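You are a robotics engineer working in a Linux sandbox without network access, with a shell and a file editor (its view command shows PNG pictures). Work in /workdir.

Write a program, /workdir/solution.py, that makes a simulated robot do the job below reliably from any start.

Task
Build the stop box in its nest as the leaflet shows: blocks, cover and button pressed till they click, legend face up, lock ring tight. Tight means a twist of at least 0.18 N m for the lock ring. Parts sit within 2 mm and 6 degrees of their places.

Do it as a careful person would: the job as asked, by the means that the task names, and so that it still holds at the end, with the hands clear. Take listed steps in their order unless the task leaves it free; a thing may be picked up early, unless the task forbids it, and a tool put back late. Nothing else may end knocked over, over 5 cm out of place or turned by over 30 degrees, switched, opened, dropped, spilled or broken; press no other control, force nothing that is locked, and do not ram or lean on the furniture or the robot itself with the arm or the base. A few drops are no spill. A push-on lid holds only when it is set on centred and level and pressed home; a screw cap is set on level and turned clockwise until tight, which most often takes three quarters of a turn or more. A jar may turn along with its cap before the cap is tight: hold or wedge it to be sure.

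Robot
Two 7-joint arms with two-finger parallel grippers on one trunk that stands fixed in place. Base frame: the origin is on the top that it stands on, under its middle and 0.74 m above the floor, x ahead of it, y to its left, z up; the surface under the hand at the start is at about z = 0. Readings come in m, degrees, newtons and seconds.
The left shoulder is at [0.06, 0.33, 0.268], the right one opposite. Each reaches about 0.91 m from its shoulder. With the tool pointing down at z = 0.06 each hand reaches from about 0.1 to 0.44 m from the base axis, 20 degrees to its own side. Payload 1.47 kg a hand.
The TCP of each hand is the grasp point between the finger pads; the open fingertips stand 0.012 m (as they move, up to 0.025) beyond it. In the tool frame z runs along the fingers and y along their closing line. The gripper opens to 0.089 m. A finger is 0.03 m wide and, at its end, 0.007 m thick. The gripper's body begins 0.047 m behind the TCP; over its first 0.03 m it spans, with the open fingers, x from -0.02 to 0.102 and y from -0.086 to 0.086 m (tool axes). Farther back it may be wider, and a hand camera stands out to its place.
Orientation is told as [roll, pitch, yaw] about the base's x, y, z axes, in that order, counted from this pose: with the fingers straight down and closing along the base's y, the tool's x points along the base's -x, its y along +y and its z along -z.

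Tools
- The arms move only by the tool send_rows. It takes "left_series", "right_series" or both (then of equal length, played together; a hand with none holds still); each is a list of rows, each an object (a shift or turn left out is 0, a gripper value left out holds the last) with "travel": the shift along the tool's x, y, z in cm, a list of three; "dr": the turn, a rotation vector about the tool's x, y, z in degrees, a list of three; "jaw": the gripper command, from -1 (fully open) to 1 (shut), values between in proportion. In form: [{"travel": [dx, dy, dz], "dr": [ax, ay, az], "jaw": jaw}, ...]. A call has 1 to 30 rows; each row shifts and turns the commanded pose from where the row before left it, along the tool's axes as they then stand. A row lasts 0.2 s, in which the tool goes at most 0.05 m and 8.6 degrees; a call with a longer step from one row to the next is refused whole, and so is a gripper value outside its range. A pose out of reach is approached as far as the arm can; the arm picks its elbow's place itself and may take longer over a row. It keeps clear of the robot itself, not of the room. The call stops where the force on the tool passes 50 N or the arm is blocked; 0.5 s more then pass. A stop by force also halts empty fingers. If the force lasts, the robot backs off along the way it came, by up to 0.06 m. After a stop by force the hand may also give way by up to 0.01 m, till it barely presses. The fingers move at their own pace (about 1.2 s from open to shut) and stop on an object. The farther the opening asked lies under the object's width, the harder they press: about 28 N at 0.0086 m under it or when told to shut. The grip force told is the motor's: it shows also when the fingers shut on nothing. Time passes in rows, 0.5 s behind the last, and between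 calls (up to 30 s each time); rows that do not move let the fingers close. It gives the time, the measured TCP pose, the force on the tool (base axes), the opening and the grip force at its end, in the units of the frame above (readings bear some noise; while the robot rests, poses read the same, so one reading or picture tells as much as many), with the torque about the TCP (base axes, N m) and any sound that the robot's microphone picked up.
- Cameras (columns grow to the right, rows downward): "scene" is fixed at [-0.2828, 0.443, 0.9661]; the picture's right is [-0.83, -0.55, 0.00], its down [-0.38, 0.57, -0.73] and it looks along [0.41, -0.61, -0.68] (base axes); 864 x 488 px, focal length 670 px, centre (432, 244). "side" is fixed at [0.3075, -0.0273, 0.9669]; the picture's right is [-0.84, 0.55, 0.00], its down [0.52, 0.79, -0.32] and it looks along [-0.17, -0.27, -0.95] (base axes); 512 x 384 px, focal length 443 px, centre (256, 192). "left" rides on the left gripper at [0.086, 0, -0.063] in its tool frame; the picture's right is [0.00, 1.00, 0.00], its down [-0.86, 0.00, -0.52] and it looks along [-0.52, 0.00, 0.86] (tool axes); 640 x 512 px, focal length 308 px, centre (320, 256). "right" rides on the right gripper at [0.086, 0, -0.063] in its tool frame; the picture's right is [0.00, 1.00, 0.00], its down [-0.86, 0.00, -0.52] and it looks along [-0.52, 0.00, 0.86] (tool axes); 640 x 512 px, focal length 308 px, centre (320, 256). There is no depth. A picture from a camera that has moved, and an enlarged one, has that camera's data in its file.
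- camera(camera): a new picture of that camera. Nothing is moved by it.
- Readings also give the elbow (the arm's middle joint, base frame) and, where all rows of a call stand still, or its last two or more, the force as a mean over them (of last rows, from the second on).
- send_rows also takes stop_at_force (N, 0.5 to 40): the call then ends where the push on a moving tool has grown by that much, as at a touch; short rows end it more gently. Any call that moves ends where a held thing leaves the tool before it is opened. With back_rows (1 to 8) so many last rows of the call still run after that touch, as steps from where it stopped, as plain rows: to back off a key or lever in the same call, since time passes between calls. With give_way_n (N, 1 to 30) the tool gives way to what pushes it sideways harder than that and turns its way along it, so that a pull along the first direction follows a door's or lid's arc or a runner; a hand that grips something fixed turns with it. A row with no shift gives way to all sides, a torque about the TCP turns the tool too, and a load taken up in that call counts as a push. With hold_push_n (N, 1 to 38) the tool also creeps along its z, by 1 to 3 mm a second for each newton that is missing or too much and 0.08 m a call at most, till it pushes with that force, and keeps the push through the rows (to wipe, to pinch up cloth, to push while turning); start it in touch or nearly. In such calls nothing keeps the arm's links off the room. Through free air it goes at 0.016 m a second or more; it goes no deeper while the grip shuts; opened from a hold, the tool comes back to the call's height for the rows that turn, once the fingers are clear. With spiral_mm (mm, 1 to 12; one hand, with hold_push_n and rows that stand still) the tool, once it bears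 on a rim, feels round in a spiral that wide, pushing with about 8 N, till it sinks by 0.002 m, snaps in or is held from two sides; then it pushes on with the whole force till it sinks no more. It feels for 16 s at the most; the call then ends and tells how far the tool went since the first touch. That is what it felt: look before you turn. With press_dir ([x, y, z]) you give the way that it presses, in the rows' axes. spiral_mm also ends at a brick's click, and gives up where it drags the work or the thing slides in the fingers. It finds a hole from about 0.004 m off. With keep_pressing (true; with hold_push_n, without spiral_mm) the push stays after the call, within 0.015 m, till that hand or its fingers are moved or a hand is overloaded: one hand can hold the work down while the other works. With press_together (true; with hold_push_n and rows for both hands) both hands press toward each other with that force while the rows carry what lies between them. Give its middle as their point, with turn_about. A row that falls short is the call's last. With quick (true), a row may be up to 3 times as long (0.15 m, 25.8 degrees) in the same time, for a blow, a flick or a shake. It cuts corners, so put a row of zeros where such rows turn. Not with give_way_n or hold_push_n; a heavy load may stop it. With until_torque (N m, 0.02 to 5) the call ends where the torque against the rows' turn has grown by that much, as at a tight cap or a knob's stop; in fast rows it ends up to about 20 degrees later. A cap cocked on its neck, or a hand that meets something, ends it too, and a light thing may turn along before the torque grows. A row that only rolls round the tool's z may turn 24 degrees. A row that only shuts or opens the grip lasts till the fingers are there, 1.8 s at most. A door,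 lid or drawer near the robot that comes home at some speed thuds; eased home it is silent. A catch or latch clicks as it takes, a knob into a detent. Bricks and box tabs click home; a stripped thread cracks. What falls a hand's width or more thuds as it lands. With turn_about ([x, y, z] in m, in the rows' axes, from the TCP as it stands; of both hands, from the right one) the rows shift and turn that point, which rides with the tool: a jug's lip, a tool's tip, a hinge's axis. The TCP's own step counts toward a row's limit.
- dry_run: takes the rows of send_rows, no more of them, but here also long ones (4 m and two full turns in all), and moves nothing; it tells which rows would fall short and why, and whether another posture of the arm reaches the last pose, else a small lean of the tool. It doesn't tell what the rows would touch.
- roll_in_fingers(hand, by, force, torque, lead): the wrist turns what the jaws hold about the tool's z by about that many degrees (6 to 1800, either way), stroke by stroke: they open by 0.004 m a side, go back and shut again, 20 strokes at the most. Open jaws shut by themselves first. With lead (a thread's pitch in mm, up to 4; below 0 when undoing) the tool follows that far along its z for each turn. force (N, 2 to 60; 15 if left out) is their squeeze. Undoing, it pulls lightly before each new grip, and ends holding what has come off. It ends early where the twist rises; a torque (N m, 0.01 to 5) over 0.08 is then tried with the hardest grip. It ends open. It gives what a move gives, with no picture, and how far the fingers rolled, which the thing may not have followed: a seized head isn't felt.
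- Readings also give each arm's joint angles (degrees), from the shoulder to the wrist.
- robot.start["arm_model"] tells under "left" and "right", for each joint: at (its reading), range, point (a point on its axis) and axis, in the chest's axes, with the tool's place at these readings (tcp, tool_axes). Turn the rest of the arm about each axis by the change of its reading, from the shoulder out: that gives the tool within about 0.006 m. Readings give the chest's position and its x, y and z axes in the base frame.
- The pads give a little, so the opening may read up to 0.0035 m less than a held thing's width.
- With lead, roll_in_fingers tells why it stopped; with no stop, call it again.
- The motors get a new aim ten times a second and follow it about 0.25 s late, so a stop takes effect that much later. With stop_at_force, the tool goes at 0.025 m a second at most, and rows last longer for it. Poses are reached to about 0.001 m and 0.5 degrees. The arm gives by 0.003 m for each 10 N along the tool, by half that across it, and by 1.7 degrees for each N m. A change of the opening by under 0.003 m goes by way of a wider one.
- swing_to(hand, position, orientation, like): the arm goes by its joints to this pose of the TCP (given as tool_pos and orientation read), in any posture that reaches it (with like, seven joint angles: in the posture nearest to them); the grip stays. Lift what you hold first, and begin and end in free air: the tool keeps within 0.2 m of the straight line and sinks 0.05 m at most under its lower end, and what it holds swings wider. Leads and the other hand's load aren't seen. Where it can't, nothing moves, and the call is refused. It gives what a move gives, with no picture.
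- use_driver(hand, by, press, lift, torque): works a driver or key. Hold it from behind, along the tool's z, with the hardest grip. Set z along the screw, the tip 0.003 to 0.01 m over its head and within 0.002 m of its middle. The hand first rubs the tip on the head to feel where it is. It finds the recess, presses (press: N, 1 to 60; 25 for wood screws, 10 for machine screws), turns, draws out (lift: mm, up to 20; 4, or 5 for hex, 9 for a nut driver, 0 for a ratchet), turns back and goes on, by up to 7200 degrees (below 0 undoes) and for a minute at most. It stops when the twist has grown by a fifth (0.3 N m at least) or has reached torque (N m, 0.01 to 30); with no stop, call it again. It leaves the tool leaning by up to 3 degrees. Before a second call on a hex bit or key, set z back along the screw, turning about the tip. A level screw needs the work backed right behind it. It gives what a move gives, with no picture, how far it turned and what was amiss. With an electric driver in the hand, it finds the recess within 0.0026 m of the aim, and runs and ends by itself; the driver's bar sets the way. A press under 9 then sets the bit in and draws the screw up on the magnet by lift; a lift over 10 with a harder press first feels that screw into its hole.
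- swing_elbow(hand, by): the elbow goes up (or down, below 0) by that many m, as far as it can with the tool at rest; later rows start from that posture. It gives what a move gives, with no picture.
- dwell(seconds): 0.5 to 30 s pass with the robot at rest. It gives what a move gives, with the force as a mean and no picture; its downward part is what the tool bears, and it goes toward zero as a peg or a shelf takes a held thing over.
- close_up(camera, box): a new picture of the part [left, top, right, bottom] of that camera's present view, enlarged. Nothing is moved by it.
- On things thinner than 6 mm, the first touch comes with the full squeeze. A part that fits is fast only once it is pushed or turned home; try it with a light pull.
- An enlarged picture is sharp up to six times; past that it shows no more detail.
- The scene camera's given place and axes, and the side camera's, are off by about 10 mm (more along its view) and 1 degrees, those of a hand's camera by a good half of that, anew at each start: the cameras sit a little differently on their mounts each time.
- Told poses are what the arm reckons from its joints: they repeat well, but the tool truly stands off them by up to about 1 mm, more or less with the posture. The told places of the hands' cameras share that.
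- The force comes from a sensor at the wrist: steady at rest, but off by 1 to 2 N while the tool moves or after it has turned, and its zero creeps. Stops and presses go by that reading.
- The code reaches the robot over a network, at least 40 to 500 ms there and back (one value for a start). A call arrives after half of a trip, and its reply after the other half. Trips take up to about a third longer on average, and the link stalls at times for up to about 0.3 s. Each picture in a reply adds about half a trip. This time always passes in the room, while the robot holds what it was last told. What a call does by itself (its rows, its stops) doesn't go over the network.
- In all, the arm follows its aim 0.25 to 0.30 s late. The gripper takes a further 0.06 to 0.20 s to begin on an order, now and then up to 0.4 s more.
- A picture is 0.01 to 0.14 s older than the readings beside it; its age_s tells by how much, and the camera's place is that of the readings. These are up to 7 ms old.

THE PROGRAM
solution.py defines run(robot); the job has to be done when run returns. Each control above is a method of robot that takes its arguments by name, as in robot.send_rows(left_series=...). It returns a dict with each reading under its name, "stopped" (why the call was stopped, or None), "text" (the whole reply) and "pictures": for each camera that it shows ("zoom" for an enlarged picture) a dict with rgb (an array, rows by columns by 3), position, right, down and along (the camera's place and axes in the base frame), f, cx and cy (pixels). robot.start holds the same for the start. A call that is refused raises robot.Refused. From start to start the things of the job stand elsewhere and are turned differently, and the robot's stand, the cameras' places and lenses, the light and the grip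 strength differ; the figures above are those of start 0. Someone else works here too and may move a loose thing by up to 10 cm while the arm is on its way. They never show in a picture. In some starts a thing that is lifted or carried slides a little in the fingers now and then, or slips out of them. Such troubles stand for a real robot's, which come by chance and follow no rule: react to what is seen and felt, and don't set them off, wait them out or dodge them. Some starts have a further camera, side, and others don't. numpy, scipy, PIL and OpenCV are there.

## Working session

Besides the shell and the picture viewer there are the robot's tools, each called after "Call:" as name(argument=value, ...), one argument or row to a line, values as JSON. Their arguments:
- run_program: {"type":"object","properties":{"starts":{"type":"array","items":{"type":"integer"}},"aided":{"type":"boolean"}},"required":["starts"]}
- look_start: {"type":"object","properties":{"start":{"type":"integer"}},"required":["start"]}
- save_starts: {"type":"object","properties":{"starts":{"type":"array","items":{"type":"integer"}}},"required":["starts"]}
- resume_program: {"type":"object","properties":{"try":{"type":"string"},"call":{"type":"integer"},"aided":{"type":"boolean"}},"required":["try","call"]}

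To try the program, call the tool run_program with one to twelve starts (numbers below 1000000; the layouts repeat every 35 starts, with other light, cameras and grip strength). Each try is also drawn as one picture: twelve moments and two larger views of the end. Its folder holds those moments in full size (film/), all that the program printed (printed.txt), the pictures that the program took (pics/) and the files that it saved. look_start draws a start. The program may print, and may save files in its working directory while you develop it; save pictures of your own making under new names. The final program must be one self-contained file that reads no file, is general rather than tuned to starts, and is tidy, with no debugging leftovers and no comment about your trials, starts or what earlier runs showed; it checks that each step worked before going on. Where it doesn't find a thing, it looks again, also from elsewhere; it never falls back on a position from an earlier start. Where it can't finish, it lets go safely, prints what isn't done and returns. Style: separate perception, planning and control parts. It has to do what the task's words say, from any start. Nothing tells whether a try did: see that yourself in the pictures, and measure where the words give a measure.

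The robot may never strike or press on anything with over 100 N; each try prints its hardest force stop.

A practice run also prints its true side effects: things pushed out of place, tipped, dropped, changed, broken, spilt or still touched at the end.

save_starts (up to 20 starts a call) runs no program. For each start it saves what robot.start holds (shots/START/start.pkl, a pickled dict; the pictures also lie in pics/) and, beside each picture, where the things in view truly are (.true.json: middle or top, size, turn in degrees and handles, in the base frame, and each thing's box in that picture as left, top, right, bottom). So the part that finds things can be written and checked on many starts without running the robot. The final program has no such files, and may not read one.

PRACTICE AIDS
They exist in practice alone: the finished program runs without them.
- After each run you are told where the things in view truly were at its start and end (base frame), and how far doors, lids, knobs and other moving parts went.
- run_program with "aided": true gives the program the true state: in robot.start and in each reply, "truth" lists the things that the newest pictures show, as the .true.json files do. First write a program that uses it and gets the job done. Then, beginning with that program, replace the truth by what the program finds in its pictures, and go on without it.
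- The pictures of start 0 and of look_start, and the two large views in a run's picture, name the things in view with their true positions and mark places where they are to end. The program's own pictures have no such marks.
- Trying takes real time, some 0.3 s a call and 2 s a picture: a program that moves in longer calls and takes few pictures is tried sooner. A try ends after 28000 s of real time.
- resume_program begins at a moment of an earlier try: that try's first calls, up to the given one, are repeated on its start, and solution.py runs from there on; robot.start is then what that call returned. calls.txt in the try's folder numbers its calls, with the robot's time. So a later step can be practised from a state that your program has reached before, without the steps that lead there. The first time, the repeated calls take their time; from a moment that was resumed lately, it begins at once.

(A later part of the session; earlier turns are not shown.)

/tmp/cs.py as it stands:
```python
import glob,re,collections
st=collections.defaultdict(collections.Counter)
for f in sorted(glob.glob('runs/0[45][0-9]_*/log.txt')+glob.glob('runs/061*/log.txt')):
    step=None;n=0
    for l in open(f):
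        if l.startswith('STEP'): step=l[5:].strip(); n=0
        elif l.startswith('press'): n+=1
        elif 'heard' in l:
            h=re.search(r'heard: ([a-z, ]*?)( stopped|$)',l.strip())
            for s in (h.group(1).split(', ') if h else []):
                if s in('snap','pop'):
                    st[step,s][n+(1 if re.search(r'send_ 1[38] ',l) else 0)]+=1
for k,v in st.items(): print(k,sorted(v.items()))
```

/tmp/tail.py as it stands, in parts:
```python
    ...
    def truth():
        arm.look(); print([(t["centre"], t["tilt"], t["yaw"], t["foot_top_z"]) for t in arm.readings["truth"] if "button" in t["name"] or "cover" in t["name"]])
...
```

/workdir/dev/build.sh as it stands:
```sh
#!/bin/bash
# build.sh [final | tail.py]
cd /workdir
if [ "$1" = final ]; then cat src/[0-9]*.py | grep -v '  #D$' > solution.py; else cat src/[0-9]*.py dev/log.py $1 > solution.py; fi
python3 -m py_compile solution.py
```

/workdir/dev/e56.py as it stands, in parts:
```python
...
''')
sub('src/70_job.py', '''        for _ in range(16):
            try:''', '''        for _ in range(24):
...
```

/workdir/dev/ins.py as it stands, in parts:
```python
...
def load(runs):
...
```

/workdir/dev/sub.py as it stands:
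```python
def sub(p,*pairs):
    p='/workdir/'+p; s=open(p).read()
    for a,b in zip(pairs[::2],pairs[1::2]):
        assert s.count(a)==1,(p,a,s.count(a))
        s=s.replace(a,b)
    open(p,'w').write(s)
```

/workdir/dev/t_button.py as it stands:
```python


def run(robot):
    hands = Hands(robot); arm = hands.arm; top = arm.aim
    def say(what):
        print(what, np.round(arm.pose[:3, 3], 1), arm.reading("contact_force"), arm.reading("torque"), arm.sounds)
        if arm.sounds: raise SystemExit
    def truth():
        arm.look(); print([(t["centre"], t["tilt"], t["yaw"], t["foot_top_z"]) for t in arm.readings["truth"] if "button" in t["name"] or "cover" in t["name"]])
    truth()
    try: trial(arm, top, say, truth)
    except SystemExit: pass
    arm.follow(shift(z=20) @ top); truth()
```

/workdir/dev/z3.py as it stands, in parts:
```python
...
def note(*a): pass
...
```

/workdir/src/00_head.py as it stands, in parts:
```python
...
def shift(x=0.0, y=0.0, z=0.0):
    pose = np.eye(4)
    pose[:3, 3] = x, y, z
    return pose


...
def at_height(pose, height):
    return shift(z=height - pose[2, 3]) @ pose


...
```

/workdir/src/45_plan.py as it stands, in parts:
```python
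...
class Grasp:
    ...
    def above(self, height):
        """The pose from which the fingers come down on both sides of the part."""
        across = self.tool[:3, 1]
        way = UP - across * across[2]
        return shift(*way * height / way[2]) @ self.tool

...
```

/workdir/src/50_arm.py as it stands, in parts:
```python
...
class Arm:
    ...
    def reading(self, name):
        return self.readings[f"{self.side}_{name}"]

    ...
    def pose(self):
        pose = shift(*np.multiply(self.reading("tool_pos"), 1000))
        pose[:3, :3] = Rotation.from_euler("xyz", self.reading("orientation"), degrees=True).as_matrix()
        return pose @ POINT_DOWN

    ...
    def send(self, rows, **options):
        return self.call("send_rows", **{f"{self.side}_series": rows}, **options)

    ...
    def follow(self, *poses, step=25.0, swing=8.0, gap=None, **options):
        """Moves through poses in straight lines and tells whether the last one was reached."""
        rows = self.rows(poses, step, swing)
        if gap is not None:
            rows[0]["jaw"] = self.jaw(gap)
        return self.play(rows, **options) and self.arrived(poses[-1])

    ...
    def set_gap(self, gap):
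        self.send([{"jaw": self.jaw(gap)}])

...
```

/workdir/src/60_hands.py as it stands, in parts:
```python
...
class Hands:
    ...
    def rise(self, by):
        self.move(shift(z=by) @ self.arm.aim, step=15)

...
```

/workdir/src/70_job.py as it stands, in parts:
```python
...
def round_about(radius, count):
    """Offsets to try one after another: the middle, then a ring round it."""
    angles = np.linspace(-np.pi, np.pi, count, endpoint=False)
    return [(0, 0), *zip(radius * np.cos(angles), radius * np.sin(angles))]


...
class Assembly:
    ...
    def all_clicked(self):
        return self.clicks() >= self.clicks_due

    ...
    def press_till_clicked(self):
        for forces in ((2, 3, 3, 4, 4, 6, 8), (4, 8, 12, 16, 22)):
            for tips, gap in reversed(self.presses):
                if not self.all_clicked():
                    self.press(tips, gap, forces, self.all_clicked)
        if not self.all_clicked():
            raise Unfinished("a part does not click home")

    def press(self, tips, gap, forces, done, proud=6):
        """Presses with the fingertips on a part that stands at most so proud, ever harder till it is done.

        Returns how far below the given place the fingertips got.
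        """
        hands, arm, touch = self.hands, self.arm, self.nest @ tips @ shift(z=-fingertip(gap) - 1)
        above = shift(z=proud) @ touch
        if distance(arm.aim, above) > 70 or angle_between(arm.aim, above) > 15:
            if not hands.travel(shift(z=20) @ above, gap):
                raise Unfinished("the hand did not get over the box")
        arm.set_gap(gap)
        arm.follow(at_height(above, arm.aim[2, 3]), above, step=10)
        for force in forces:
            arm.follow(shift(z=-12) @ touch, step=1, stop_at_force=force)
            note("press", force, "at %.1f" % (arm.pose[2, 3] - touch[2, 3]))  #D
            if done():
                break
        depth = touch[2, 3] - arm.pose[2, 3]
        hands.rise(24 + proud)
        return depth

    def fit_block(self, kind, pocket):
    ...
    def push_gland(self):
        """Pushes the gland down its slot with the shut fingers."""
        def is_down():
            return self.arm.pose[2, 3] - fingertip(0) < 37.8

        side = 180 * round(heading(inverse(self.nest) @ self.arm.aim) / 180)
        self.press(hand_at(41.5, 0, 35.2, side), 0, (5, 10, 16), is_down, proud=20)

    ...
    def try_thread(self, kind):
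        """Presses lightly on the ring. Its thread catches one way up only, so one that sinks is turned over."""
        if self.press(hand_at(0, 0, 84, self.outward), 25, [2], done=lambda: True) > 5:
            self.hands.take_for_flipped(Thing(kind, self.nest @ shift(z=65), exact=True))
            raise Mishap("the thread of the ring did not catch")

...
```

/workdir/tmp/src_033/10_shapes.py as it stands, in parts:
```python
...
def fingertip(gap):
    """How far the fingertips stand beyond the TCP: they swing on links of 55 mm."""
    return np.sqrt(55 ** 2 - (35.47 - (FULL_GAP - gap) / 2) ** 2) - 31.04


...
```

```bash
cd /workdir; ls start0/pics shots/1000 shots/1000/pics; python3 - <<'EOF'
import json
d=json.load(open('shots/1000/pics/000_scene.true.json'))
print(type(d))
for t in (d if isinstance(d,list) else d.get('things',d)): print(t)
EOF
grep -n -B2 -A14 '"button"' src/25_kinds.py; grep -n -A10 '"cover"' src/25_kinds.py
```

```text
shots/1000:
pics
start.pkl

shots/1000/pics:
000_left.json
000_left.png
000_left.true.json
000_right.json
000_right.png
000_right.true.json
000_scene.json
000_scene.png
000_scene.true.json
000_side.json
000_side.png
000_side.true.json

start0/pics:
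000_left.json
000_left.png
000_right.json
000_right.png
000_scene.json
000_scene.png
000_side.json
000_side.png
<class 'dict'>
{'name': 'cable gland', 'centre': [0.174, -0.375, 0.01], 'size': [0.034, 0.026, 0.021], 'yaw': -138.0, 'tilt': 0, 'foot_top_z': [0.0, 0.021], 'box': [454, 300, 481, 324]}
{'name': 'legend plate', 'centre': [0.358, -0.06, 0.018], 'size': [0.058, 0.058, 0.003], 'yaw': -90.0, 'tilt': 0, 'foot_top_z': [0.016, 0.019], 'box': [199, 423, 252, 467]}
{'name': 'stop box cover', 'centre': [0.292, -0.483, 0.031], 'size': [0.068, 0.068, 0.061], 'yaw': -103.0, 'tilt': 0, 'foot_top_z': [0.0, 0.061], 'box': [389, 220, 449, 269]}
{'name': 'lock ring', 'centre': [0.325, -0.227, 0.005], 'size': [0.033, 0.033, 0.01], 'yaw': -4.0, 'tilt': 0, 'foot_top_z': [0.0, 0.01], 'box': [311, 346, 337, 369]}
{'name': 'mushroom button', 'centre': [0.453, -0.465, 0.014], 'size': [0.04, 0.04, 0.028], 'yaw': 139.0, 'tilt': 0, 'foot_top_z': [0.0, 0.028], 'box': [310, 220, 336, 242]}
{'name': 'red contact block', 'centre': [0.233, -0.324, 0.022], 'size': [0.012, 0.034, 0.044], 'yaw': 83.0, 'tilt': 0, 'foot_top_z': [0.0, 0.044], 'box': [403, 302, 429, 335]}
{'name': 'green contact block', 'centre': [0.202, -0.228, 0.022], 'size': [0.012, 0.034, 0.044], 'yaw': -171.0, 'tilt': 0, 'foot_top_z': [0.0, 0.044], 'box': [402, 353, 418, 395]}
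{'name': 'red contact block', 'centre': [0.433, -0.251, 0.022], 'size': [0.012, 0.034, 0.044], 'yaw': 74.0, 'tilt': 0, 'foot_top_z': [0.0, 0.044], 'box': [247, 300, 274, 335]}
{'name': 'safety goggles', 'centre': [0.518, -0.88, 0.257], 'size': [0.164, 0.159, 0.076], 'yaw': -80.0, 'tilt': 1, 'foot_top_z': [0.219, 0.296], 'box': [341, 0, 426, 30]}
{'name': 'joint cover', 'centre': [0.323, 0.225, 0.083], 'size': [0.105, 0.105, 0.078], 'yaw': -90.0, 'tilt': 0, 'foot_top_z': [0.044, 0.122]}
{'name': 'worn brake disc', 'centre': [0.283, 0.09, 0.008], 'size': [0.056, 0.056, 0.016], 'yaw': -80.0, 'tilt': 0, 'foot_top_z': [0.0, 0.016]}
{'name': 'top tool cabinet drawer', 'centre': [0.416, -1.03, 0.123], 'handles': [[0.256, -1.03, 0.172]], 'moves': 'slides', 'axis': [-1.0, 0.0, 0.0], 'now': 0.0, 'shut_open': [0.0, 0.375], 'box': [496, 29, 531, 52]}
{'name': 'stop box base', 'centre': [0.333, -0.365, 0.021], 'size': [0.068, 0.068, 0.03], 'yaw': -90.0, 'tilt': 0, 'foot_top_z': [0.006, 0.036], 'box': [330, 256, 394, 309]}
131-    Kind("ring", RING, (DARK, GREY, SHADE), BRIGHTNESS, 0,
132-         grips=[Grip((0, 0, 3), 0, 32.8)], faces=diameters(5, 32.8, (5, 10)), flip=flip_at(5)),
133:    Kind("button", BUTTON, (RED,), HUE, 0,
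134-         grips=[Grip((0, 0, 10), 0, 39.6)], faces=diameters(17, 39.6, (5, 9)),
135-         flip=flip_at(17.5), marks=marks(11, spots((-2, 2), (-2, 2), 0, (0, 0, -1)))))}
136-
137-
123:    Kind("cover", COVER, (YELLOW,), HUE, 90, weight=0.55, steady=36,
124-         grips=[Grip((0, 0, 14), 0, 68)], faces=[Faces(shift(z=20) @ turn(z=angle), 68, (40, 26)) for angle in (0, 90)],
125-         flip=flip_at(19.3), marks=marks(0, round_spots(11.1, 41))),
126-    Kind("legend", LEGEND, (YELLOW,), HUE, 0,
127-         grips=[Grip((0, 0, -1.5), 0, 58)], faces=diameters(1.5, 58, (6, 3)), flip=flip_at(1.45), supports=(16, 0),
128-         lettered=True, thin=True, steady=78,
129-         marks=marks(1.5, spots(np.arange(-15.5, 15, 2), (20.5, 22), 2.9),
130-                     spots(np.arange(-8.5, 10, 2), (-21.5, -18.5), 2.9))),
131-    Kind("ring", RING, (DARK, GREY, SHADE), BRIGHTNESS, 0,
132-         grips=[Grip((0, 0, 3), 0, 32.8)], faces=diameters(5, 32.8, (5, 10)), flip=flip_at(5)),
133-    Kind("button", BUTTON, (RED,), HUE, 0,
```

View /workdir/runs/065_start225/film.png

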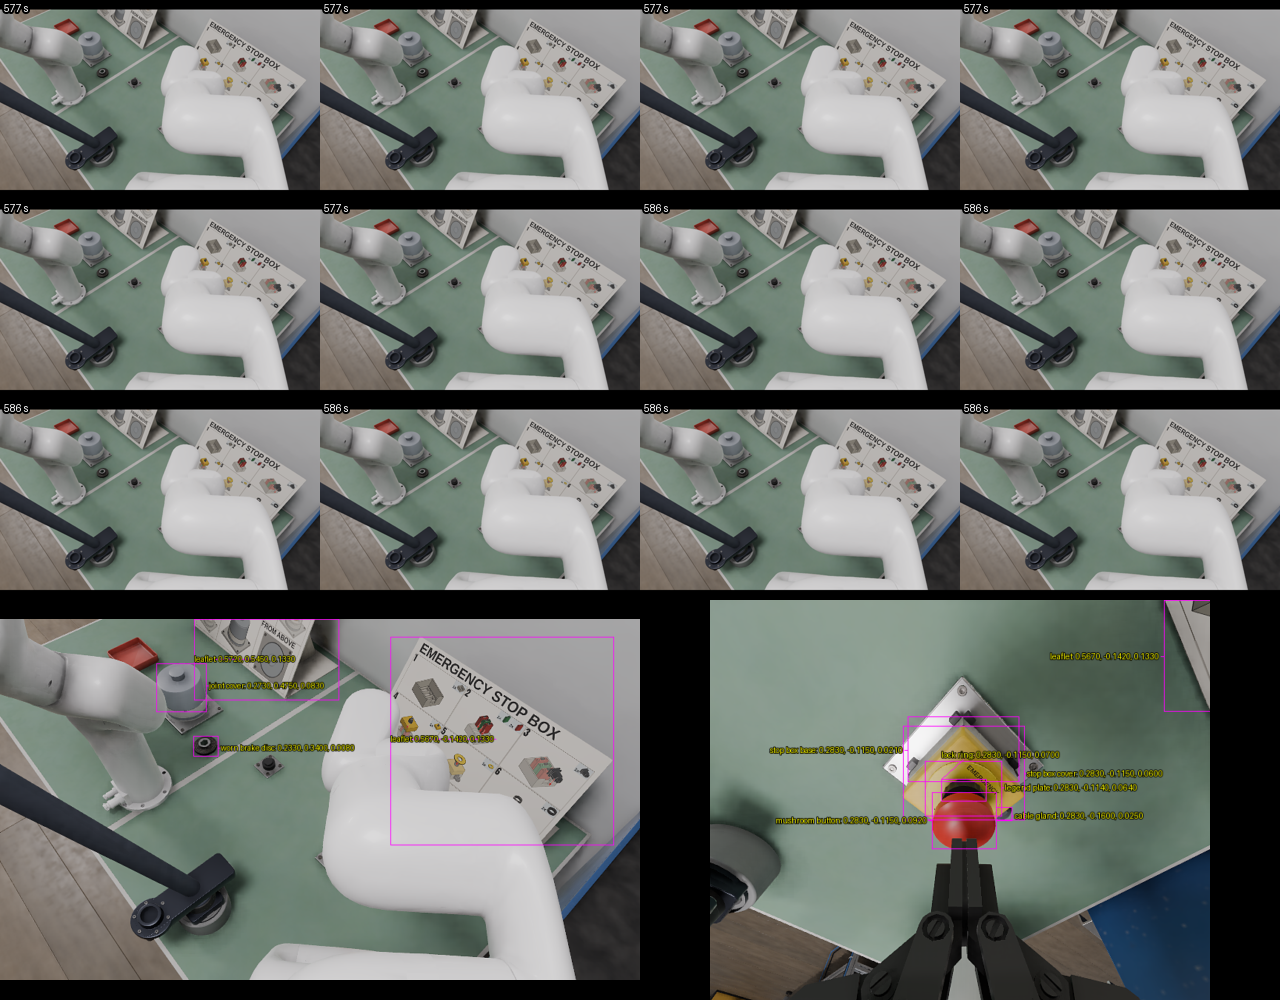

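```bash
cd /workdir/dev; grep -n -A4 '^BUTTON\|^COVER' ../src/25_kinds.py; cat > /tmp/trial.py <<'EOF'
def trial(arm, top, say, truth):
    def tell(w): print(w, np.round(arm.pose[:3, 3], 1), arm.reading("contact_force"), arm.sounds)
    arm.follow(shift(z=-18) @ top, step=1, stop_at_force=2); tell("touch")
    for force in (6, 7, 8, 9, 10):
        arm.send([{}] * 8, hold_push_n=force); tell("hold %d" % force)
    arm.aim = arm.pose; arm.follow(shift(z=8) @ arm.aim); tell("up"); truth()
    arm.follow(top)
    arm.follow(shift(z=-18) @ top, step=1, stop_at_force=2); tell("touch")
    for force in (6, 10, 14, 18, 22):
        arm.send([{}] * 8, hold_push_n=force); tell("hold %d" % force)
    arm.aim = arm.pose; arm.follow(shift(z=12) @ arm.aim); tell("up")
    arm.follow(top)
    arm.follow(shift(z=-18) @ top, step=1, stop_at_force=2); tell("touch")
EOF
cat t_button.py /tmp/trial.py > /tmp/tail.py; ./build.sh /tmp/tail.py
```

```text
(no output)
```

Call:
resume_program(
  try="061_start225",
  call=435,
  aided=true,
)

```text
start 225: the program ran to its end; ended at 617 s after 21 calls; force stops 0; side effects: none; picture: runs/067_start225/film.png
truly, at the start (base frame, m): cable gland middle [0.309, -0.196, 0.01], turned 89.0 degrees; legend plate middle [0.308, 0.19, 0.018], turned -90.0 degrees; stop box cover middle [0.291, -0.301, 0.031], turned 26.0 degrees; lock ring middle [0.393, -0.151, 0.005], turned -153.0 degrees; mushroom button middle [0.225, 0.033, 0.014], turned -46.0 degrees; red contact block middle [0.204, 0.138, 0.022], turned 72.0 degrees; green contact block middle [0.373, -0.057, 0.022], turned -167.0 degrees; red contact block middle [0.277, 0.271, 0.022], turned -37.0 degrees; leaflet middle [0.567, -0.142, 0.133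], turned -92.0 degrees; safety goggles middle [0.468, -0.63, 0.257], turned -80.0 degrees; stop box base middle [0.283, -0.115, 0.021], turned -90.0 degrees
truly, at the end (base frame, m): cable gland middle [0.284, -0.159, 0.025], turned -90.0 degrees; legend plate middle [0.284, -0.114, 0.063], turned -90.0 degrees; stop box cover middle [0.284, -0.114, 0.06], turned 0.0 degrees; lock ring middle [0.284, -0.114, 0.07], turned 149.0 degrees; mushroom button middle [0.284, -0.114, 0.093], turned -59.0 degrees; stop box base middle [0.283, -0.115, 0.021], turned -90.0 degrees; leaflet middle [0.567, -0.142, 0.133], turned -92.0 degrees; joint cover middle [0.273, 0.475, 0.083], turned -90.0 degrees; leaflet middle [0.572, 0.545, 0.133], turned -90.0 degrees; worn brake disc middle [0.233, 0.34, 0.008], turned -80.0 degrees
[([0.283, -0.115, 0.06], 0, -1.0, [0.029, 0.09]), ([0.283, -0.115, 0.093], 0, -59.0, [0.079, 0.107]), ([0.273, 0.475, 0.083], 0, -90.0, [0.044, 0.122])]
touch [ 283.1 -113.9  131.6] [0.2, 0.0, 0.4] []
hold 6 [ 283.5 -113.7  131.4] [0.0, -0.3, 4.1] []
hold 7 [ 283.7 -113.8  131.3] [-1.0, -1.0, 6.3] []
hold 8 [ 283.8 -113.7  131.3] [-1.5, -1.2, 8.5] []
hold 9 [ 283.9 -113.6  131.2] [-1.8, -1.5, 8.8] []
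hold 10 [ 284.1 -113.4  131.1] [-2.5, -1.9, 10.6] []
up [ 282.6 -114.8  134.6] [0.1, 0.0, -0.2] ['snap']
[([0.283, -0.115, 0.06], 0, 0.0, [0.029, 0.09]), ([0.283, -0.115, 0.093], 0, -59.0, [0.079, 0.107]), ([0.273, 0.475, 0.083], 0, -90.0, [0.044, 0.122])]
touch [ 284.1 -113.3  131.7] [0.1, 0.1, 0.1] ['snap']
hold 6 [ 284.2 -113.1  131.6] [-1.1, -0.6, 6.3] ['snap']
hold 10 [ 284.3 -113.   131.6] [-2.2, -1.9, 8.9] ['snap']
hold 14 [ 284.7 -112.6  131.5] [-3.7, -3.3, 13.6] ['snap', 'pop']
hold 18 [ 284.8 -112.5  131.5] [-5.3, -4.9, 18.3] ['snap', 'pop']
hold 22 [ 284.7 -112.6  131.5] [-6.1, -5.2, 22.3] ['snap', 'pop']
up [ 283.5 -114.   133.7] [0.2, 0.0, 0.5] ['snap', 'pop']
touch [ 284.  -113.2  131.7] [-0.3, 0.0, 0.6] ['snap', 'pop']
[([0.284, -0.114, 0.06], 0, 0.0, [0.029, 0.09]), ([0.284, -0.114, 0.093], 0, -59.0, [0.079, 0.107]), ([0.273, 0.475, 0.083], 0, -90.0, [0.044, 0.122])]
```

```bash
cd /workdir/dev; cat > e58.py <<'EOF'
from sub import sub
sub('src/70_job.py',
'''        for forces in ((2, 3, 3, 4, 4, 6, 8), (4, 8, 12, 16, 22)):
            for tips, gap in reversed(self.presses):
                if not self.all_clicked():
                    self.press(tips, gap, forces, self.all_clicked)
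''',
'''        """The presses stay light, since a hard one unseats a part that has clicked."""
        for spot in round_about(1, 4):
            for tips, gap in reversed(self.presses):
                if not self.all_clicked():
                    self.press(shift(*spot) @ tips, gap, (2, 3, 4, 6, 8), lambda _: self.all_clicked())
''',
'''        """Presses with the fingertips on a part that stands at most so proud, ever harder till it is done.

        Returns how far below the given place the fingertips got.
        """
''',
'''        """Presses with the fingertips on a part that stands at most so proud, ever harder, letting go in between.

        Each press tells how far below the given place the fingertips got. It ends once done accepts that depth, and
        returns the last one.
        """
''',
'''        arm.set_gap(gap)
        arm.follow(at_height(above, arm.aim[2, 3]), above, step=10)
        for force in forces:
            arm.follow(shift(z=-12) @ touch, step=1, stop_at_force=force)
            note("press", force, "at %.1f" % (arm.pose[2, 3] - touch[2, 3]))  #D
            if done():
                break
        depth = touch[2, 3] - arm.pose[2, 3]
        hands.rise(24 + proud)
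        return depth
''',
'''        elif arm.aim[2, 3] < above[2, 3]:
            hands.rise(above[2, 3] - arm.aim[2, 3])
        arm.set_gap(gap)
        arm.follow(at_height(above, arm.aim[2, 3]), above, step=10)
        for force in forces:
            arm.follow(shift(z=-12) @ touch, step=1, stop_at_force=force)
            depth = touch[2, 3] - arm.pose[2, 3]
            note("press", force, "at %.1f" % -depth)  #D
            hands.rise(5)
            if done(depth):
                break
            arm.follow(at_height(touch, arm.aim[2, 3]))
        hands.rise(19 + proud)
        return depth
''',
'''        def is_down():
            return self.arm.pose[2, 3] - fingertip(0) < 37.8

''', '',
'''(5, 10, 16), is_down, proud=20)''', '''(5, 10, 16), lambda depth: depth > -1.6, proud=20)''',
'''done=lambda: True) > 5''', '''lambda _: True) > 5''',
)
EOF
PYTHONPATH=.:$PYTHONPATH python3 e58.py; grep -n "def fingertip" -A6 ../src/*.py; grep -h "^press" ../runs/061*/log.txt | awk '{print $2}' | sort | uniq -c; grep -A400 "^STEP gland" ../runs/061_start223/log.txt | grep -m3 -B1 "^press"; ./build.sh
```

```text
../src/10_shapes.py:139:def fingertip(gap):
../src/10_shapes.py-140-    """How far the fingertips stand beyond the TCP: they swing on links of 55 mm."""
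../src/10_shapes.py-141-    return np.sqrt(55 ** 2 - (35.47 - (FULL_GAP - gap) / 2) ** 2) - 31.04
../src/10_shapes.py-142-
../src/10_shapes.py-143-
../src/10_shapes.py-144-def fingers(gap):
../src/10_shapes.py-145-    """The two fingers in the tool's frame."""
      2 12
      2 16
     35 2
      2 22
     20 3
     10 4
     12 5
      3 6
      5 8
    473.3 r send_ 30 [ 333.5 -405.5   59.9  -90. ] F [0.  0.1 0.8] tz 0.0 gap 0.0 21.7 J [-16   2 166  74] stopped in row 23 (right hand): the force on the tool changed by as much as was asked; the commanded pose now 
press 5 at 0.5
--
    799.1 r send_ 19 [ 333.8 -364.9  109.    -7.3] F [0.  0.2 0. ] tz 0.0 gap 24.8 0.1 J [-28   1 164   0] stopped in row 9 (right hand): the force on the tool changed by as much as was asked; the commanded pose now l
press 2 at 0.2
```

Call:
run_program(
  starts=[235,236,237,238,239,240,241,242,243,244,245,246],
)

```text
start 235: the program ran to its end; ended at 720 s after 471 calls; force stops 0; side effects: none; picture: runs/068_start235/film.png
truly, at the start (base frame, m): cable gland middle [0.457, -0.148, 0.01], turned -174.0 degrees; legend plate middle [0.358, -0.06, 0.018], turned -90.0 degrees; stop box cover middle [0.212, -0.294, 0.031], turned -63.0 degrees; lock ring middle [0.2, -0.566, 0.005], turned -22.0 degrees; mushroom button middle [0.381, -0.486, 0.014], turned -75.0 degrees; red contact block middle [0.252, -0.138, 0.022], turned 71.0 degrees; green contact block middle [0.408, -0.313, 0.022], turned -106.0 degrees; red contact block middle [0.303, -0.224, 0.022], turned 77.0 degrees; worn brake disc middle [0.283, 0.09, 0.008], turned -80.0 degrees; leaflet middle [0.603, -0.307, 0.133], turned -90.0 degrees; stop box base middle [0.333, -0.365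, 0.021], turned -90.0 degrees; joint cover middle [0.323, 0.225, 0.083], turned -90.0 degrees; leaflet middle [0.622, 0.295, 0.133], turned -90.0 degrees
truly, at the end (base frame, m): cable gland middle [0.333, -0.41, 0.025], turned -91.0 degrees; legend plate middle [0.333, -0.365, 0.064], turned -91.0 degrees; stop box cover middle [0.333, -0.365, 0.06], turned -91.0 degrees; lock ring middle [0.333, -0.365, 0.07], turned -15.0 degrees; mushroom button middle [0.333, -0.365, 0.093], turned -37.0 degrees; red contact block middle [0.333, -0.381, 0.032], turned -91.0 degrees; green contact block middle [0.333, -0.365, 0.032], turned 89.0 degrees; red contact block middle [0.333, -0.349, 0.032], turned -91.0 degrees; stop box base middle [0.333, -0.365, 0.021], turned -91.0 degrees; leaflet middle [0.603, -0.307, 0.133], turned -90.0 degrees; joint cover middle [0.323, 0.225, 0.083], turned -90.0 degrees

start 236: the program ran to its end; ended at 508 s after 437 calls; force stops 0; side effects: none; picture: runs/068_start236/film.png
truly, at the start (base frame, m): cable gland middle [0.211, -0.408, 0.01], turned -129.0 degrees; legend plate middle [0.358, -0.06, 0.018], turned -90.0 degrees; stop box cover middle [0.144, -0.527, 0.031], turned 31.0 degrees; lock ring middle [0.431, -0.455, 0.005], turned -128.0 degrees; mushroom button middle [0.331, -0.511, 0.014], turned 143.0 degrees; red contact block middle [0.372, -0.241, 0.022], turned -143.0 degrees; green contact block middle [0.198, -0.028, 0.022], turned 44.0 degrees; red contact block middle [0.223, 0.023, 0.022], turned -80.0 degrees; leaflet middle [0.606, -0.261, 0.133], turned -85.0 degrees; worn brake disc middle [0.283, 0.09, 0.008], turned -80.0 degrees; joint cover middle [0.323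, 0.225, 0.083], turned -90.0 degrees; stop box base middle [0.333, -0.365, 0.021], turned -90.0 degrees; safety goggles middle [0.518, -0.88, 0.257], turned -80.0 degrees
truly, at the end (base frame, m): cable gland middle [0.333, -0.41, 0.025], turned -91.0 degrees; legend plate middle [0.333, -0.365, 0.064], turned -91.0 degrees; stop box cover middle [0.333, -0.365, 0.06], turned 179.0 degrees; lock ring middle [0.333, -0.365, 0.07], turned -107.0 degrees; mushroom button middle [0.333, -0.365, 0.093], turned 170.0 degrees; red contact block middle [0.333, -0.349, 0.032], turned 89.0 degrees; green contact block middle [0.333, -0.365, 0.032], turned -91.0 degrees; red contact block middle [0.333, -0.381, 0.032], turned 90.0 degrees; stop box base middle [0.333, -0.365, 0.021], turned -91.0 degrees; leaflet middle [0.606, -0.261, 0.133], turned -85.0 degrees; joint cover middle [0.323, 0.225, 0.083], turned -90.0 degrees

start 237: the program ran to its end; ended at 550 s after 497 calls; force stops 0; side effects: none; picture: runs/068_start237/film.png
truly, at the start (base frame, m): cable gland middle [0.352, -0.132, 0.01], turned 5.0 degrees; legend plate middle [0.258, 0.14, 0.018], turned -90.0 degrees; stop box cover middle [0.084, -0.166, 0.031], turned -146.0 degrees; lock ring middle [0.342, -0.207, 0.005], turned -93.0 degrees; mushroom button middle [0.28, -0.065, 0.014], turned -7.0 degrees; red contact block middle [0.342, -0.063, 0.022], turned 30.0 degrees; green contact block middle [0.103, 0.005, 0.022], turned 18.0 degrees; red contact block middle [-0.019, 0.169, 0.022], turned -12.0 degrees; leaflet middle [0.523, -0.019, 0.133], turned -93.0 degrees; safety goggles middle [0.418, -0.68, 0.257], turned -80.0 degrees; stop box base middle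 [0.233, -0.165, 0.021], turned -90.0 degrees
truly, at the end (base frame, m): cable gland middle [0.233, -0.21, 0.025], turned -91.0 degrees; legend plate middle [0.233, -0.165, 0.064], turned -91.0 degrees; stop box cover middle [0.233, -0.165, 0.06], turned 179.0 degrees; lock ring middle [0.233, -0.165, 0.07], turned -12.0 degrees; mushroom button middle [0.233, -0.165, 0.093], turned -23.0 degrees; red contact block middle [0.233, -0.149, 0.032], turned 89.0 degrees; green contact block middle [0.233, -0.165, 0.032], turned -90.0 degrees; red contact block middle [0.233, -0.181, 0.032], turned 89.0 degrees; stop box base middle [0.233, -0.165, 0.021], turned -91.0 degrees; joint cover middle [0.223, 0.425, 0.083], turned -90.0 degrees; leaflet middle [0.523, -0.019, 0.133], turned -93.0 degrees; leaflet middle [0.522, 0.495, 0.133], turned -90.0 degrees

start 238: the program ran to its end; ended at 924 s after 620 calls; force stops 0; side effects: none; picture: runs/068_start238/film.png
truly, at the start (base frame, m): cable gland middle [0.236, -0.295, 0.01], turned 114.0 degrees; legend plate middle [0.358, -0.06, 0.018], turned -90.0 degrees; stop box cover middle [0.317, -0.542, 0.031], turned -132.0 degrees; lock ring middle [0.475, -0.531, 0.005], turned -128.0 degrees; mushroom button middle [0.416, -0.452, 0.014], turned 77.0 degrees; red contact block middle [0.187, -0.281, 0.022], turned -172.0 degrees; green contact block middle [0.454, -0.228, 0.022], turned 75.0 degrees; red contact block middle [0.164, -0.213, 0.022], turned -88.0 degrees; safety goggles middle [0.518, -0.88, 0.257], turned -80.0 degrees; leaflet middle [0.611, -0.247, 0.133], turned -96.0 degrees; stop box base middle [0.333, -0.365, 0.021], turned -90.0 degrees; worn brake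 disc middle [0.283, 0.09, 0.008], turned -80.0 degrees; joint cover middle [0.323, 0.225, 0.083], turned -90.0 degrees
truly, at the end (base frame, m): cable gland middle [0.333, -0.41, 0.025], turned -91.0 degrees; legend plate middle [0.333, -0.365, 0.064], turned -91.0 degrees; stop box cover middle [0.333, -0.365, 0.06], turned 180.0 degrees; lock ring middle [0.333, -0.365, 0.07], turned -108.0 degrees; mushroom button middle [0.333, -0.365, 0.093], turned 105.0 degrees; red contact block middle [0.333, -0.349, 0.032], turned 89.0 degrees; green contact block middle [0.333, -0.365, 0.032], turned -90.0 degrees; red contact block middle [0.333, -0.381, 0.032], turned 89.0 degrees; stop box base middle [0.333, -0.365, 0.021], turned -91.0 degrees; leaflet middle [0.611, -0.247, 0.133], turned -96.0 degrees; joint cover middle [0.323, 0.225, 0.083], turned -90.0 degrees
Trying again: the red block slipped out of the fingers.
Trying again: the cover is no longer where it was.

start 239: the program ran to its end; ended at 756 s after 650 calls; force stops 0; side effects: none; picture: runs/068_start239/film.png
truly, at the start (base frame, m): cable gland middle [0.324, -0.158, 0.01], turned 41.0 degrees; legend plate middle [0.358, -0.06, 0.018], turned -90.0 degrees; stop box cover middle [0.24, -0.252, 0.031], turned 94.0 degrees; lock ring middle [0.303, -0.556, 0.005], turned -167.0 degrees; mushroom button middle [0.208, -0.511, 0.014], turned -136.0 degrees; red contact block middle [0.403, -0.275, 0.022], turned -97.0 degrees; green contact block middle [0.139, -0.103, 0.022], turned 110.0 degrees; red contact block middle [0.398, -0.21, 0.022], turned 171.0 degrees; leaflet middle [0.577, -0.39, 0.133], turned -99.0 degrees; stop box base middle [0.333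, -0.365, 0.021], turned -90.0 degrees; worn brake disc middle [0.283, 0.09, 0.008], turned -80.0 degrees; safety goggles middle [0.518, -0.88, 0.257], turned -80.0 degrees
truly, at the end (base frame, m): cable gland middle [0.333, -0.41, 0.025], turned -91.0 degrees; legend plate middle [0.333, -0.365, 0.064], turned -91.0 degrees; stop box cover middle [0.333, -0.365, 0.06], turned 89.0 degrees; lock ring middle [0.333, -0.365, 0.07], turned -78.0 degrees; mushroom button middle [0.333, -0.365, 0.093], turned -93.0 degrees; red contact block middle [0.333, -0.381, 0.032], turned 90.0 degrees; green contact block middle [0.333, -0.365, 0.032], turned 89.0 degrees; red contact block middle [0.333, -0.349, 0.032], turned -91.0 degrees; stop box base middle [0.333, -0.365, 0.021], turned -91.0 degrees; leaflet middle [0.577, -0.39, 0.133], turned -99.0 degrees
Trying again: the red block slipped out of the fingers.
Trying again: the red block slipped out of the fingers.
Trying again: the ring slipped out of the fingers.

start 240: the program ran to its end; ended at 568 s after 513 calls; force stops 0; side effects: none; picture: runs/068_start240/film.png
truly, at the start (base frame, m): cable gland middle [0.286, -0.21, 0.01], turned -60.0 degrees; legend plate middle [0.258, -0.06, 0.018], turned -90.0 degrees; stop box cover middle [0.188, -0.518, 0.031], turned -105.0 degrees; lock ring middle [0.329, -0.456, 0.005], turned -134.0 degrees; mushroom button middle [0.164, -0.247, 0.014], turned 138.0 degrees; red contact block middle [0.076, -0.161, 0.022], turned 153.0 degrees; green contact block middle [0.404, -0.089, 0.022], turned 158.0 degrees; red contact block middle [0.218, -0.149, 0.022], turned 54.0 degrees; stop box base middle [0.233, -0.365, 0.021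], turned -90.0 degrees; leaflet middle [0.501, -0.393, 0.133], turned -97.0 degrees; joint cover middle [0.223, 0.225, 0.083], turned -90.0 degrees; worn brake disc middle [0.183, 0.09, 0.008], turned -80.0 degrees; leaflet middle [0.522, 0.295, 0.133], turned -90.0 degrees
truly, at the end (base frame, m): cable gland middle [0.232, -0.41, 0.025], turned -91.0 degrees; legend plate middle [0.233, -0.365, 0.064], turned -91.0 degrees; stop box cover middle [0.233, -0.365, 0.06], turned -91.0 degrees; lock ring middle [0.233, -0.365, 0.07], turned -9.0 degrees; mushroom button middle [0.233, -0.365, 0.093], turned 84.0 degrees; red contact block middle [0.233, -0.349, 0.032], turned -91.0 degrees; green contact block middle [0.233, -0.365, 0.032], turned 89.0 degrees; red contact block middle [0.233, -0.381, 0.032], turned -90.0 degrees; stop box base middle [0.233, -0.365, 0.021], turned -91.0 degrees; leaflet middle [0.501, -0.393, 0.133], turned -97.0 degrees; joint cover middle [0.223, 0.225, 0.083], turned -90.0 degrees; leaflet middle [0.522, 0.295, 0.133], turned -90.0 degrees
Trying again: the red block slipped out of the fingers.

start 241: the program ran to its end; ended at 644 s after 502 calls; force stops 0; side effects: none; picture: runs/068_start241/film.png
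truly, at the start (base frame, m): cable gland middle [0.175, -0.001, 0.01], turned 119.0 degrees; legend plate middle [0.258, 0.14, 0.018], turned -90.0 degrees; stop box cover middle [0.096, -0.211, 0.031], turned -41.0 degrees; lock ring middle [0.198, -0.063, 0.005], turned 64.0 degrees; mushroom button middle [0.187, -0.354, 0.014], turned 144.0 degrees; red contact block middle [0.248, 0.213, 0.022], turned 0.0 degrees; green contact block middle [0.054, 0.136, 0.022], turned 77.0 degrees; red contact block middle [0.275, -0.089, 0.022], turned -30.0 degrees; leaflet middle [0.489, -0.091, 0.133], turned -98.0 degrees; safety goggles middle [0.418, -0.68, 0.257], turned -80.0 degrees; stop box base middle [0.233, -0.165, 0.021], turned -90.0 degrees; top tool cabinet drawer middle [0.316, -0.83, 0.123], slid to 0.0 (shut 0.0, open 0.375)
truly, at the end (base frame, m): cable gland middle [0.233, -0.21, 0.025], turned -91.0 degrees; legend plate middle [0.233, -0.165, 0.064], turned -91.0 degrees; stop box cover middle [0.233, -0.165, 0.06], turned -91.0 degrees; lock ring middle [0.233, -0.165, 0.07], turned 25.0 degrees; mushroom button middle [0.233, -0.165, 0.093], turned -157.0 degrees; red contact block middle [0.233, -0.181, 0.032], turned -91.0 degrees; green contact block middle [0.233, -0.165, 0.032], turned 90.0 degrees; red contact block middle [0.233, -0.149, 0.032], turned 89.0 degrees; stop box base middle [0.233, -0.165, 0.021], turned -91.0 degrees; joint cover middle [0.223, 0.425, 0.083], turned -90.0 degrees; leaflet middle [0.489, -0.091, 0.133], turned -98.0 degrees; leaflet middle [0.522, 0.495, 0.133], turned -90.0 degrees
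truly, parts that move: top tool cabinet drawer slides from 0 (shut) to 375 (open) mm: 0 at the start, 0 to 0 on the way, 0 at the end

start 242: the program ran to its end; ended at 740 s after 484 calls; force stops 0; side effects: none; picture: runs/068_start242/film.png
truly, at the start (base frame, m): cable gland middle [0.196, -0.306, 0.01], turned -58.0 degrees; legend plate middle [0.358, -0.06, 0.018], turned -90.0 degrees; stop box cover middle [0.233, -0.51, 0.031], turned 2.0 degrees; lock ring middle [0.266, -0.153, 0.005], turned 84.0 degrees; mushroom button middle [0.342, -0.254, 0.014], turned -108.0 degrees; red contact block middle [0.264, -0.055, 0.022], turned -65.0 degrees; green contact block middle [0.351, -0.12, 0.022], turned 45.0 degrees; red contact block middle [0.437, -0.392, 0.022], turned 29.0 degrees; leaflet middle [0.568, -0.201, 0.133], turned -90.0 degrees; joint cover middle [0.323, 0.225, 0.083], turned -90.0 degrees; worn brake disc middle [0.283, 0.09, 0.008], turned -80.0 degrees; stop box base middle [0.333, -0.365, 0.021], turned -90.0 degrees; safety goggles middle [0.518, -0.88, 0.257], turned -80.0 degrees; leaflet middle [0.622, 0.295, 0.133], turned -90.0 degrees
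truly, at the end (base frame, m): cable gland middle [0.333, -0.41, 0.025], turned -91.0 degrees; legend plate middle [0.333, -0.365, 0.064], turned -91.0 degrees; stop box cover middle [0.333, -0.365, 0.06], turned 90.0 degrees; lock ring middle [0.333, -0.365, 0.07], turned 32.0 degrees; mushroom button middle [0.333, -0.365, 0.093], turned -140.0 degrees; red contact block middle [0.333, -0.381, 0.032], turned 89.0 degrees; green contact block middle [0.333, -0.365, 0.032], turned -91.0 degrees; red contact block middle [0.333, -0.349, 0.032], turned 89.0 degrees; stop box base middle [0.333, -0.365, 0.021], turned -91.0 degrees; leaflet middle [0.568, -0.201, 0.133], turned -90.0 degrees; joint cover middle [0.323, 0.225, 0.083], turned -90.0 degrees
Trying again: the fingers did not get hold of the gland.

start 243: the program ran to its end; ended at 644 s after 516 calls; force stops 0; side effects: none; picture: runs/068_start243/film.png
truly, at the start (base frame, m): cable gland middle [0.472, -0.423, 0.01], turned 76.0 degrees; legend plate middle [0.358, -0.06, 0.018], turned -90.0 degrees; stop box cover middle [0.373, -0.515, 0.031], turned -145.0 degrees; lock ring middle [0.196, -0.293, 0.005], turned -33.0 degrees; mushroom button middle [0.378, -0.276, 0.014], turned -73.0 degrees; red contact block middle [0.268, -0.275, 0.022], turned 135.0 degrees; green contact block middle [0.123, -0.239, 0.022], turned -2.0 degrees; red contact block middle [0.32, -0.123, 0.022], turned 33.0 degrees; stop box base middle [0.333, -0.365, 0.021], turned -90.0 degrees; leaflet middle [0.622, -0.315, 0.133], turned -90.0 degrees; safety goggles middle [0.518, -0.88, 0.257], turned -80.0 degrees; leaflet middle [0.622, 0.295, 0.133], turned -90.0 degrees
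truly, at the end (base frame, m): cable gland middle [0.333, -0.41, 0.025], turned -91.0 degrees; legend plate middle [0.333, -0.365, 0.064], turned -91.0 degrees; stop box cover middle [0.333, -0.365, 0.06], turned -90.0 degrees; lock ring middle [0.333, -0.365, 0.07], turned -71.0 degrees; mushroom button middle [0.333, -0.365, 0.093], turned -165.0 degrees; red contact block middle [0.333, -0.349, 0.032], turned 89.0 degrees; green contact block middle [0.333, -0.365, 0.032], turned -91.0 degrees; red contact block middle [0.333, -0.381, 0.032], turned -91.0 degrees; stop box base middle [0.333, -0.365, 0.021], turned -91.0 degrees; leaflet middle [0.622, -0.315, 0.133], turned -90.0 degrees

start 244: the program ran to its end; ended at 603 s after 463 calls; force stops 0; side effects: none; picture: runs/068_start244/film.png
truly, at the start (base frame, m): cable gland middle [0.181, -0.147, 0.01], turned -2.0 degrees; legend plate middle [0.358, -0.06, 0.018], turned -90.0 degrees; stop box cover middle [0.359, -0.221, 0.031], turned -141.0 degrees; lock ring middle [0.234, -0.507, 0.005], turned 79.0 degrees; mushroom button middle [0.412, -0.398, 0.014], turned -34.0 degrees; red contact block middle [0.268, -0.093, 0.022], turned -119.0 degrees; green contact block middle [0.183, -0.335, 0.022], turned 94.0 degrees; red contact block middle [0.471, -0.183, 0.022], turned -162.0 degrees; stop box base middle [0.333, -0.365, 0.021], turned -90.0 degrees; worn brake disc middle [0.283, 0.09, 0.008], turned -80.0 degrees; joint cover middle [0.323, 0.225, 0.083], turned -90.0 degrees; leaflet middle [0.616, -0.273, 0.133], turned -94.0 degrees
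truly, at the end (base frame, m): cable gland middle [0.333, -0.41, 0.025], turned -91.0 degrees; legend plate middle [0.333, -0.365, 0.064], turned -91.0 degrees; stop box cover middle [0.333, -0.365, 0.06], turned 179.0 degrees; lock ring middle [0.333, -0.365, 0.07], turned 116.0 degrees; mushroom button middle [0.333, -0.365, 0.093], turned -5.0 degrees; red contact block middle [0.333, -0.381, 0.032], turned 90.0 degrees; green contact block middle [0.333, -0.365, 0.032], turned -91.0 degrees; red contact block middle [0.333, -0.349, 0.032], turned -90.0 degrees; stop box base middle [0.333, -0.365, 0.021], turned -91.0 degrees; leaflet middle [0.616, -0.273, 0.133], turned -94.0 degrees; joint cover middle [0.323, 0.225, 0.083], turned -90.0 degrees

start 245: the program ran to its end; ended at 486 s after 423 calls; force stops 0; side effects: none; picture: runs/068_start245/film.png
truly, at the start (base frame, m): cable gland middle [0.176, -0.045, 0.01], turned -157.0 degrees; legend plate middle [0.308, -0.06, 0.018], turned -90.0 degrees; stop box cover middle [0.198, -0.572, 0.031], turned 65.0 degrees; lock ring middle [0.346, -0.152, 0.005], turned 32.0 degrees; mushroom button middle [0.166, -0.233, 0.014], turned 140.0 degrees; red contact block middle [0.219, -0.1, 0.022], turned 74.0 degrees; green contact block middle [0.384, -0.247, 0.022], turned 71.0 degrees; red contact block middle [0.422, -0.38, 0.022], turned -62.0 degrees; leaflet middle [0.571, -0.2, 0.133], turned -89.0 degrees; stop box base middle [0.283, -0.365, 0.021], turned -90.0 degrees; joint cover middle [0.273, 0.225, 0.083], turned -90.0 degrees; worn brake disc middle [0.233, 0.09, 0.008], turned -80.0 degrees; leaflet middle [0.572, 0.295, 0.133], turned -90.0 degrees
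truly, at the end (base frame, m): cable gland middle [0.283, -0.41, 0.025], turned -91.0 degrees; legend plate middle [0.283, -0.365, 0.064], turned -91.0 degrees; stop box cover middle [0.283, -0.365, 0.06], turned -1.0 degrees; lock ring middle [0.283, -0.365, 0.07], turned -21.0 degrees; mushroom button middle [0.283, -0.365, 0.093], turned 80.0 degrees; red contact block middle [0.283, -0.349, 0.032], turned -90.0 degrees; green contact block middle [0.283, -0.365, 0.032], turned -91.0 degrees; red contact block middle [0.283, -0.381, 0.032], turned -90.0 degrees; stop box base middle [0.283, -0.365, 0.021], turned -91.0 degrees; leaflet middle [0.571, -0.2, 0.133], turned -89.0 degrees; joint cover middle [0.273, 0.225, 0.083], turned -90.0 degrees

start 246: the program ran to its end; ended at 898 s after 679 calls; force stops 0; side effects: none; picture: runs/068_start246/film.png
truly, at the start (base frame, m): cable gland middle [0.394, -0.199, 0.01], turned 141.0 degrees; legend plate middle [0.358, -0.06, 0.018], turned -90.0 degrees; stop box cover middle [0.512, -0.597, 0.031], turned 149.0 degrees; lock ring middle [0.379, -0.465, 0.005], turned 45.0 degrees; mushroom button middle [0.315, -0.474, 0.014], turned -68.0 degrees; red contact block middle [0.16, 0.024, 0.022], turned 80.0 degrees; green contact block middle [0.203, -0.336, 0.022], turned -154.0 degrees; red contact block middle [0.288, -0.219, 0.022], turned 52.0 degrees; leaflet middle [0.562, -0.284, 0.133], turned -80.0 degrees; worn brake disc middle [0.283, 0.09, 0.008], turned -80.0 degrees; joint cover middle [0.323, 0.225, 0.083], turned -90.0 degrees; stop box base middle [0.333, -0.365, 0.021], turned -90.0 degrees; safety goggles middle [0.518, -0.88, 0.257], turned -80.0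 degrees; leaflet middle [0.622, 0.295, 0.133], turned -90.0 degrees
truly, at the end (base frame, m): cable gland middle [0.333, -0.41, 0.025], turned -91.0 degrees; legend plate middle [0.333, -0.365, 0.064], turned -92.0 degrees; stop box cover middle [0.333, -0.365, 0.06], turned 89.0 degrees; lock ring middle [0.333, -0.365, 0.07], turned 171.0 degrees; mushroom button middle [0.333, -0.365, 0.093], turned 8.0 degrees; red contact block middle [0.333, -0.349, 0.032], turned -90.0 degrees; green contact block middle [0.333, -0.365, 0.032], turned 90.0 degrees; red contact block middle [0.333, -0.381, 0.032], turned -91.0 degrees; stop box base middle [0.333, -0.365, 0.021], turned -91.0 degrees; leaflet middle [0.562, -0.284, 0.133], turned -80.0 degrees; joint cover middle [0.323, 0.225, 0.083], turned -90.0 degrees
Trying again: the red block slipped out of the fingers.
Trying again: the gland slipped out of the fingers.
```

```bash
cd /workdir; sed -i "s#glob.glob('runs/0\[45\]\[0-9\]_\*/log.txt')+glob.glob('runs/061\*/log.txt')#glob.glob(__import__('sys').argv[1])#" /tmp/cs.py; python3 /tmp/cs.py 'runs/068*/log.txt'; for d in runs/068*; do echo $d $(grep -A200 "^STEP button" $d/log.txt | grep "^press\|heard" | sed 's/.*send_ \([0-9]*\) .*heard: \([a-z]*\).*/[\1 \2]/' | tr '\n' ' '); done; grep -h "^tighten" runs/068*/log.txt
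```

```text
('red block', 'snap') [(0, 24)]
('green block', 'snap') [(0, 12)]
('cover', 'snap') [(0, 8), (1, 2), (2, 1), (3, 1)]
('button', 'snap') [(1, 12)]
runs/068_start235 press 2 at 0.4 [1 snap]
runs/068_start236 press 2 at 1.0 [1 snap]
runs/068_start237 [18 snap] press 2 at -0.0
runs/068_start238 [18 snap] press 2 at 0.7
runs/068_start239 press 2 at 0.5 [1 snap]
runs/068_start240 [18 snap] press 2 at 0.3
runs/068_start241 press 2 at -0.1 [1 snap]
runs/068_start242 press 2 at 0.6 [1 snap]
runs/068_start243 press 2 at -0.2 [1 snap]
runs/068_start244 press 2 at 0.7 [1 snap]
runs/068_start245 press 2 at -0.1 [1 snap]
runs/068_start246 press 2 at 0.5 [1 snap]
tighten 0.0 0.26 0.0
tighten 0.0 0.28 0.0
tighten 0.0 0.28 0.0
tighten 0.0 0.3 0.0
tighten 0.0 0.27 0.0
tighten 0.0 0.28 0.01
tighten -0.01 0.28 -0.01
tighten -0.01 0.26 0.01
tighten 0.0 0.28 -0.01
tighten 0.0 0.28 -0.01
tighten 0.0 0.29 0.0
tighten 0.0 0.27 0.0
```

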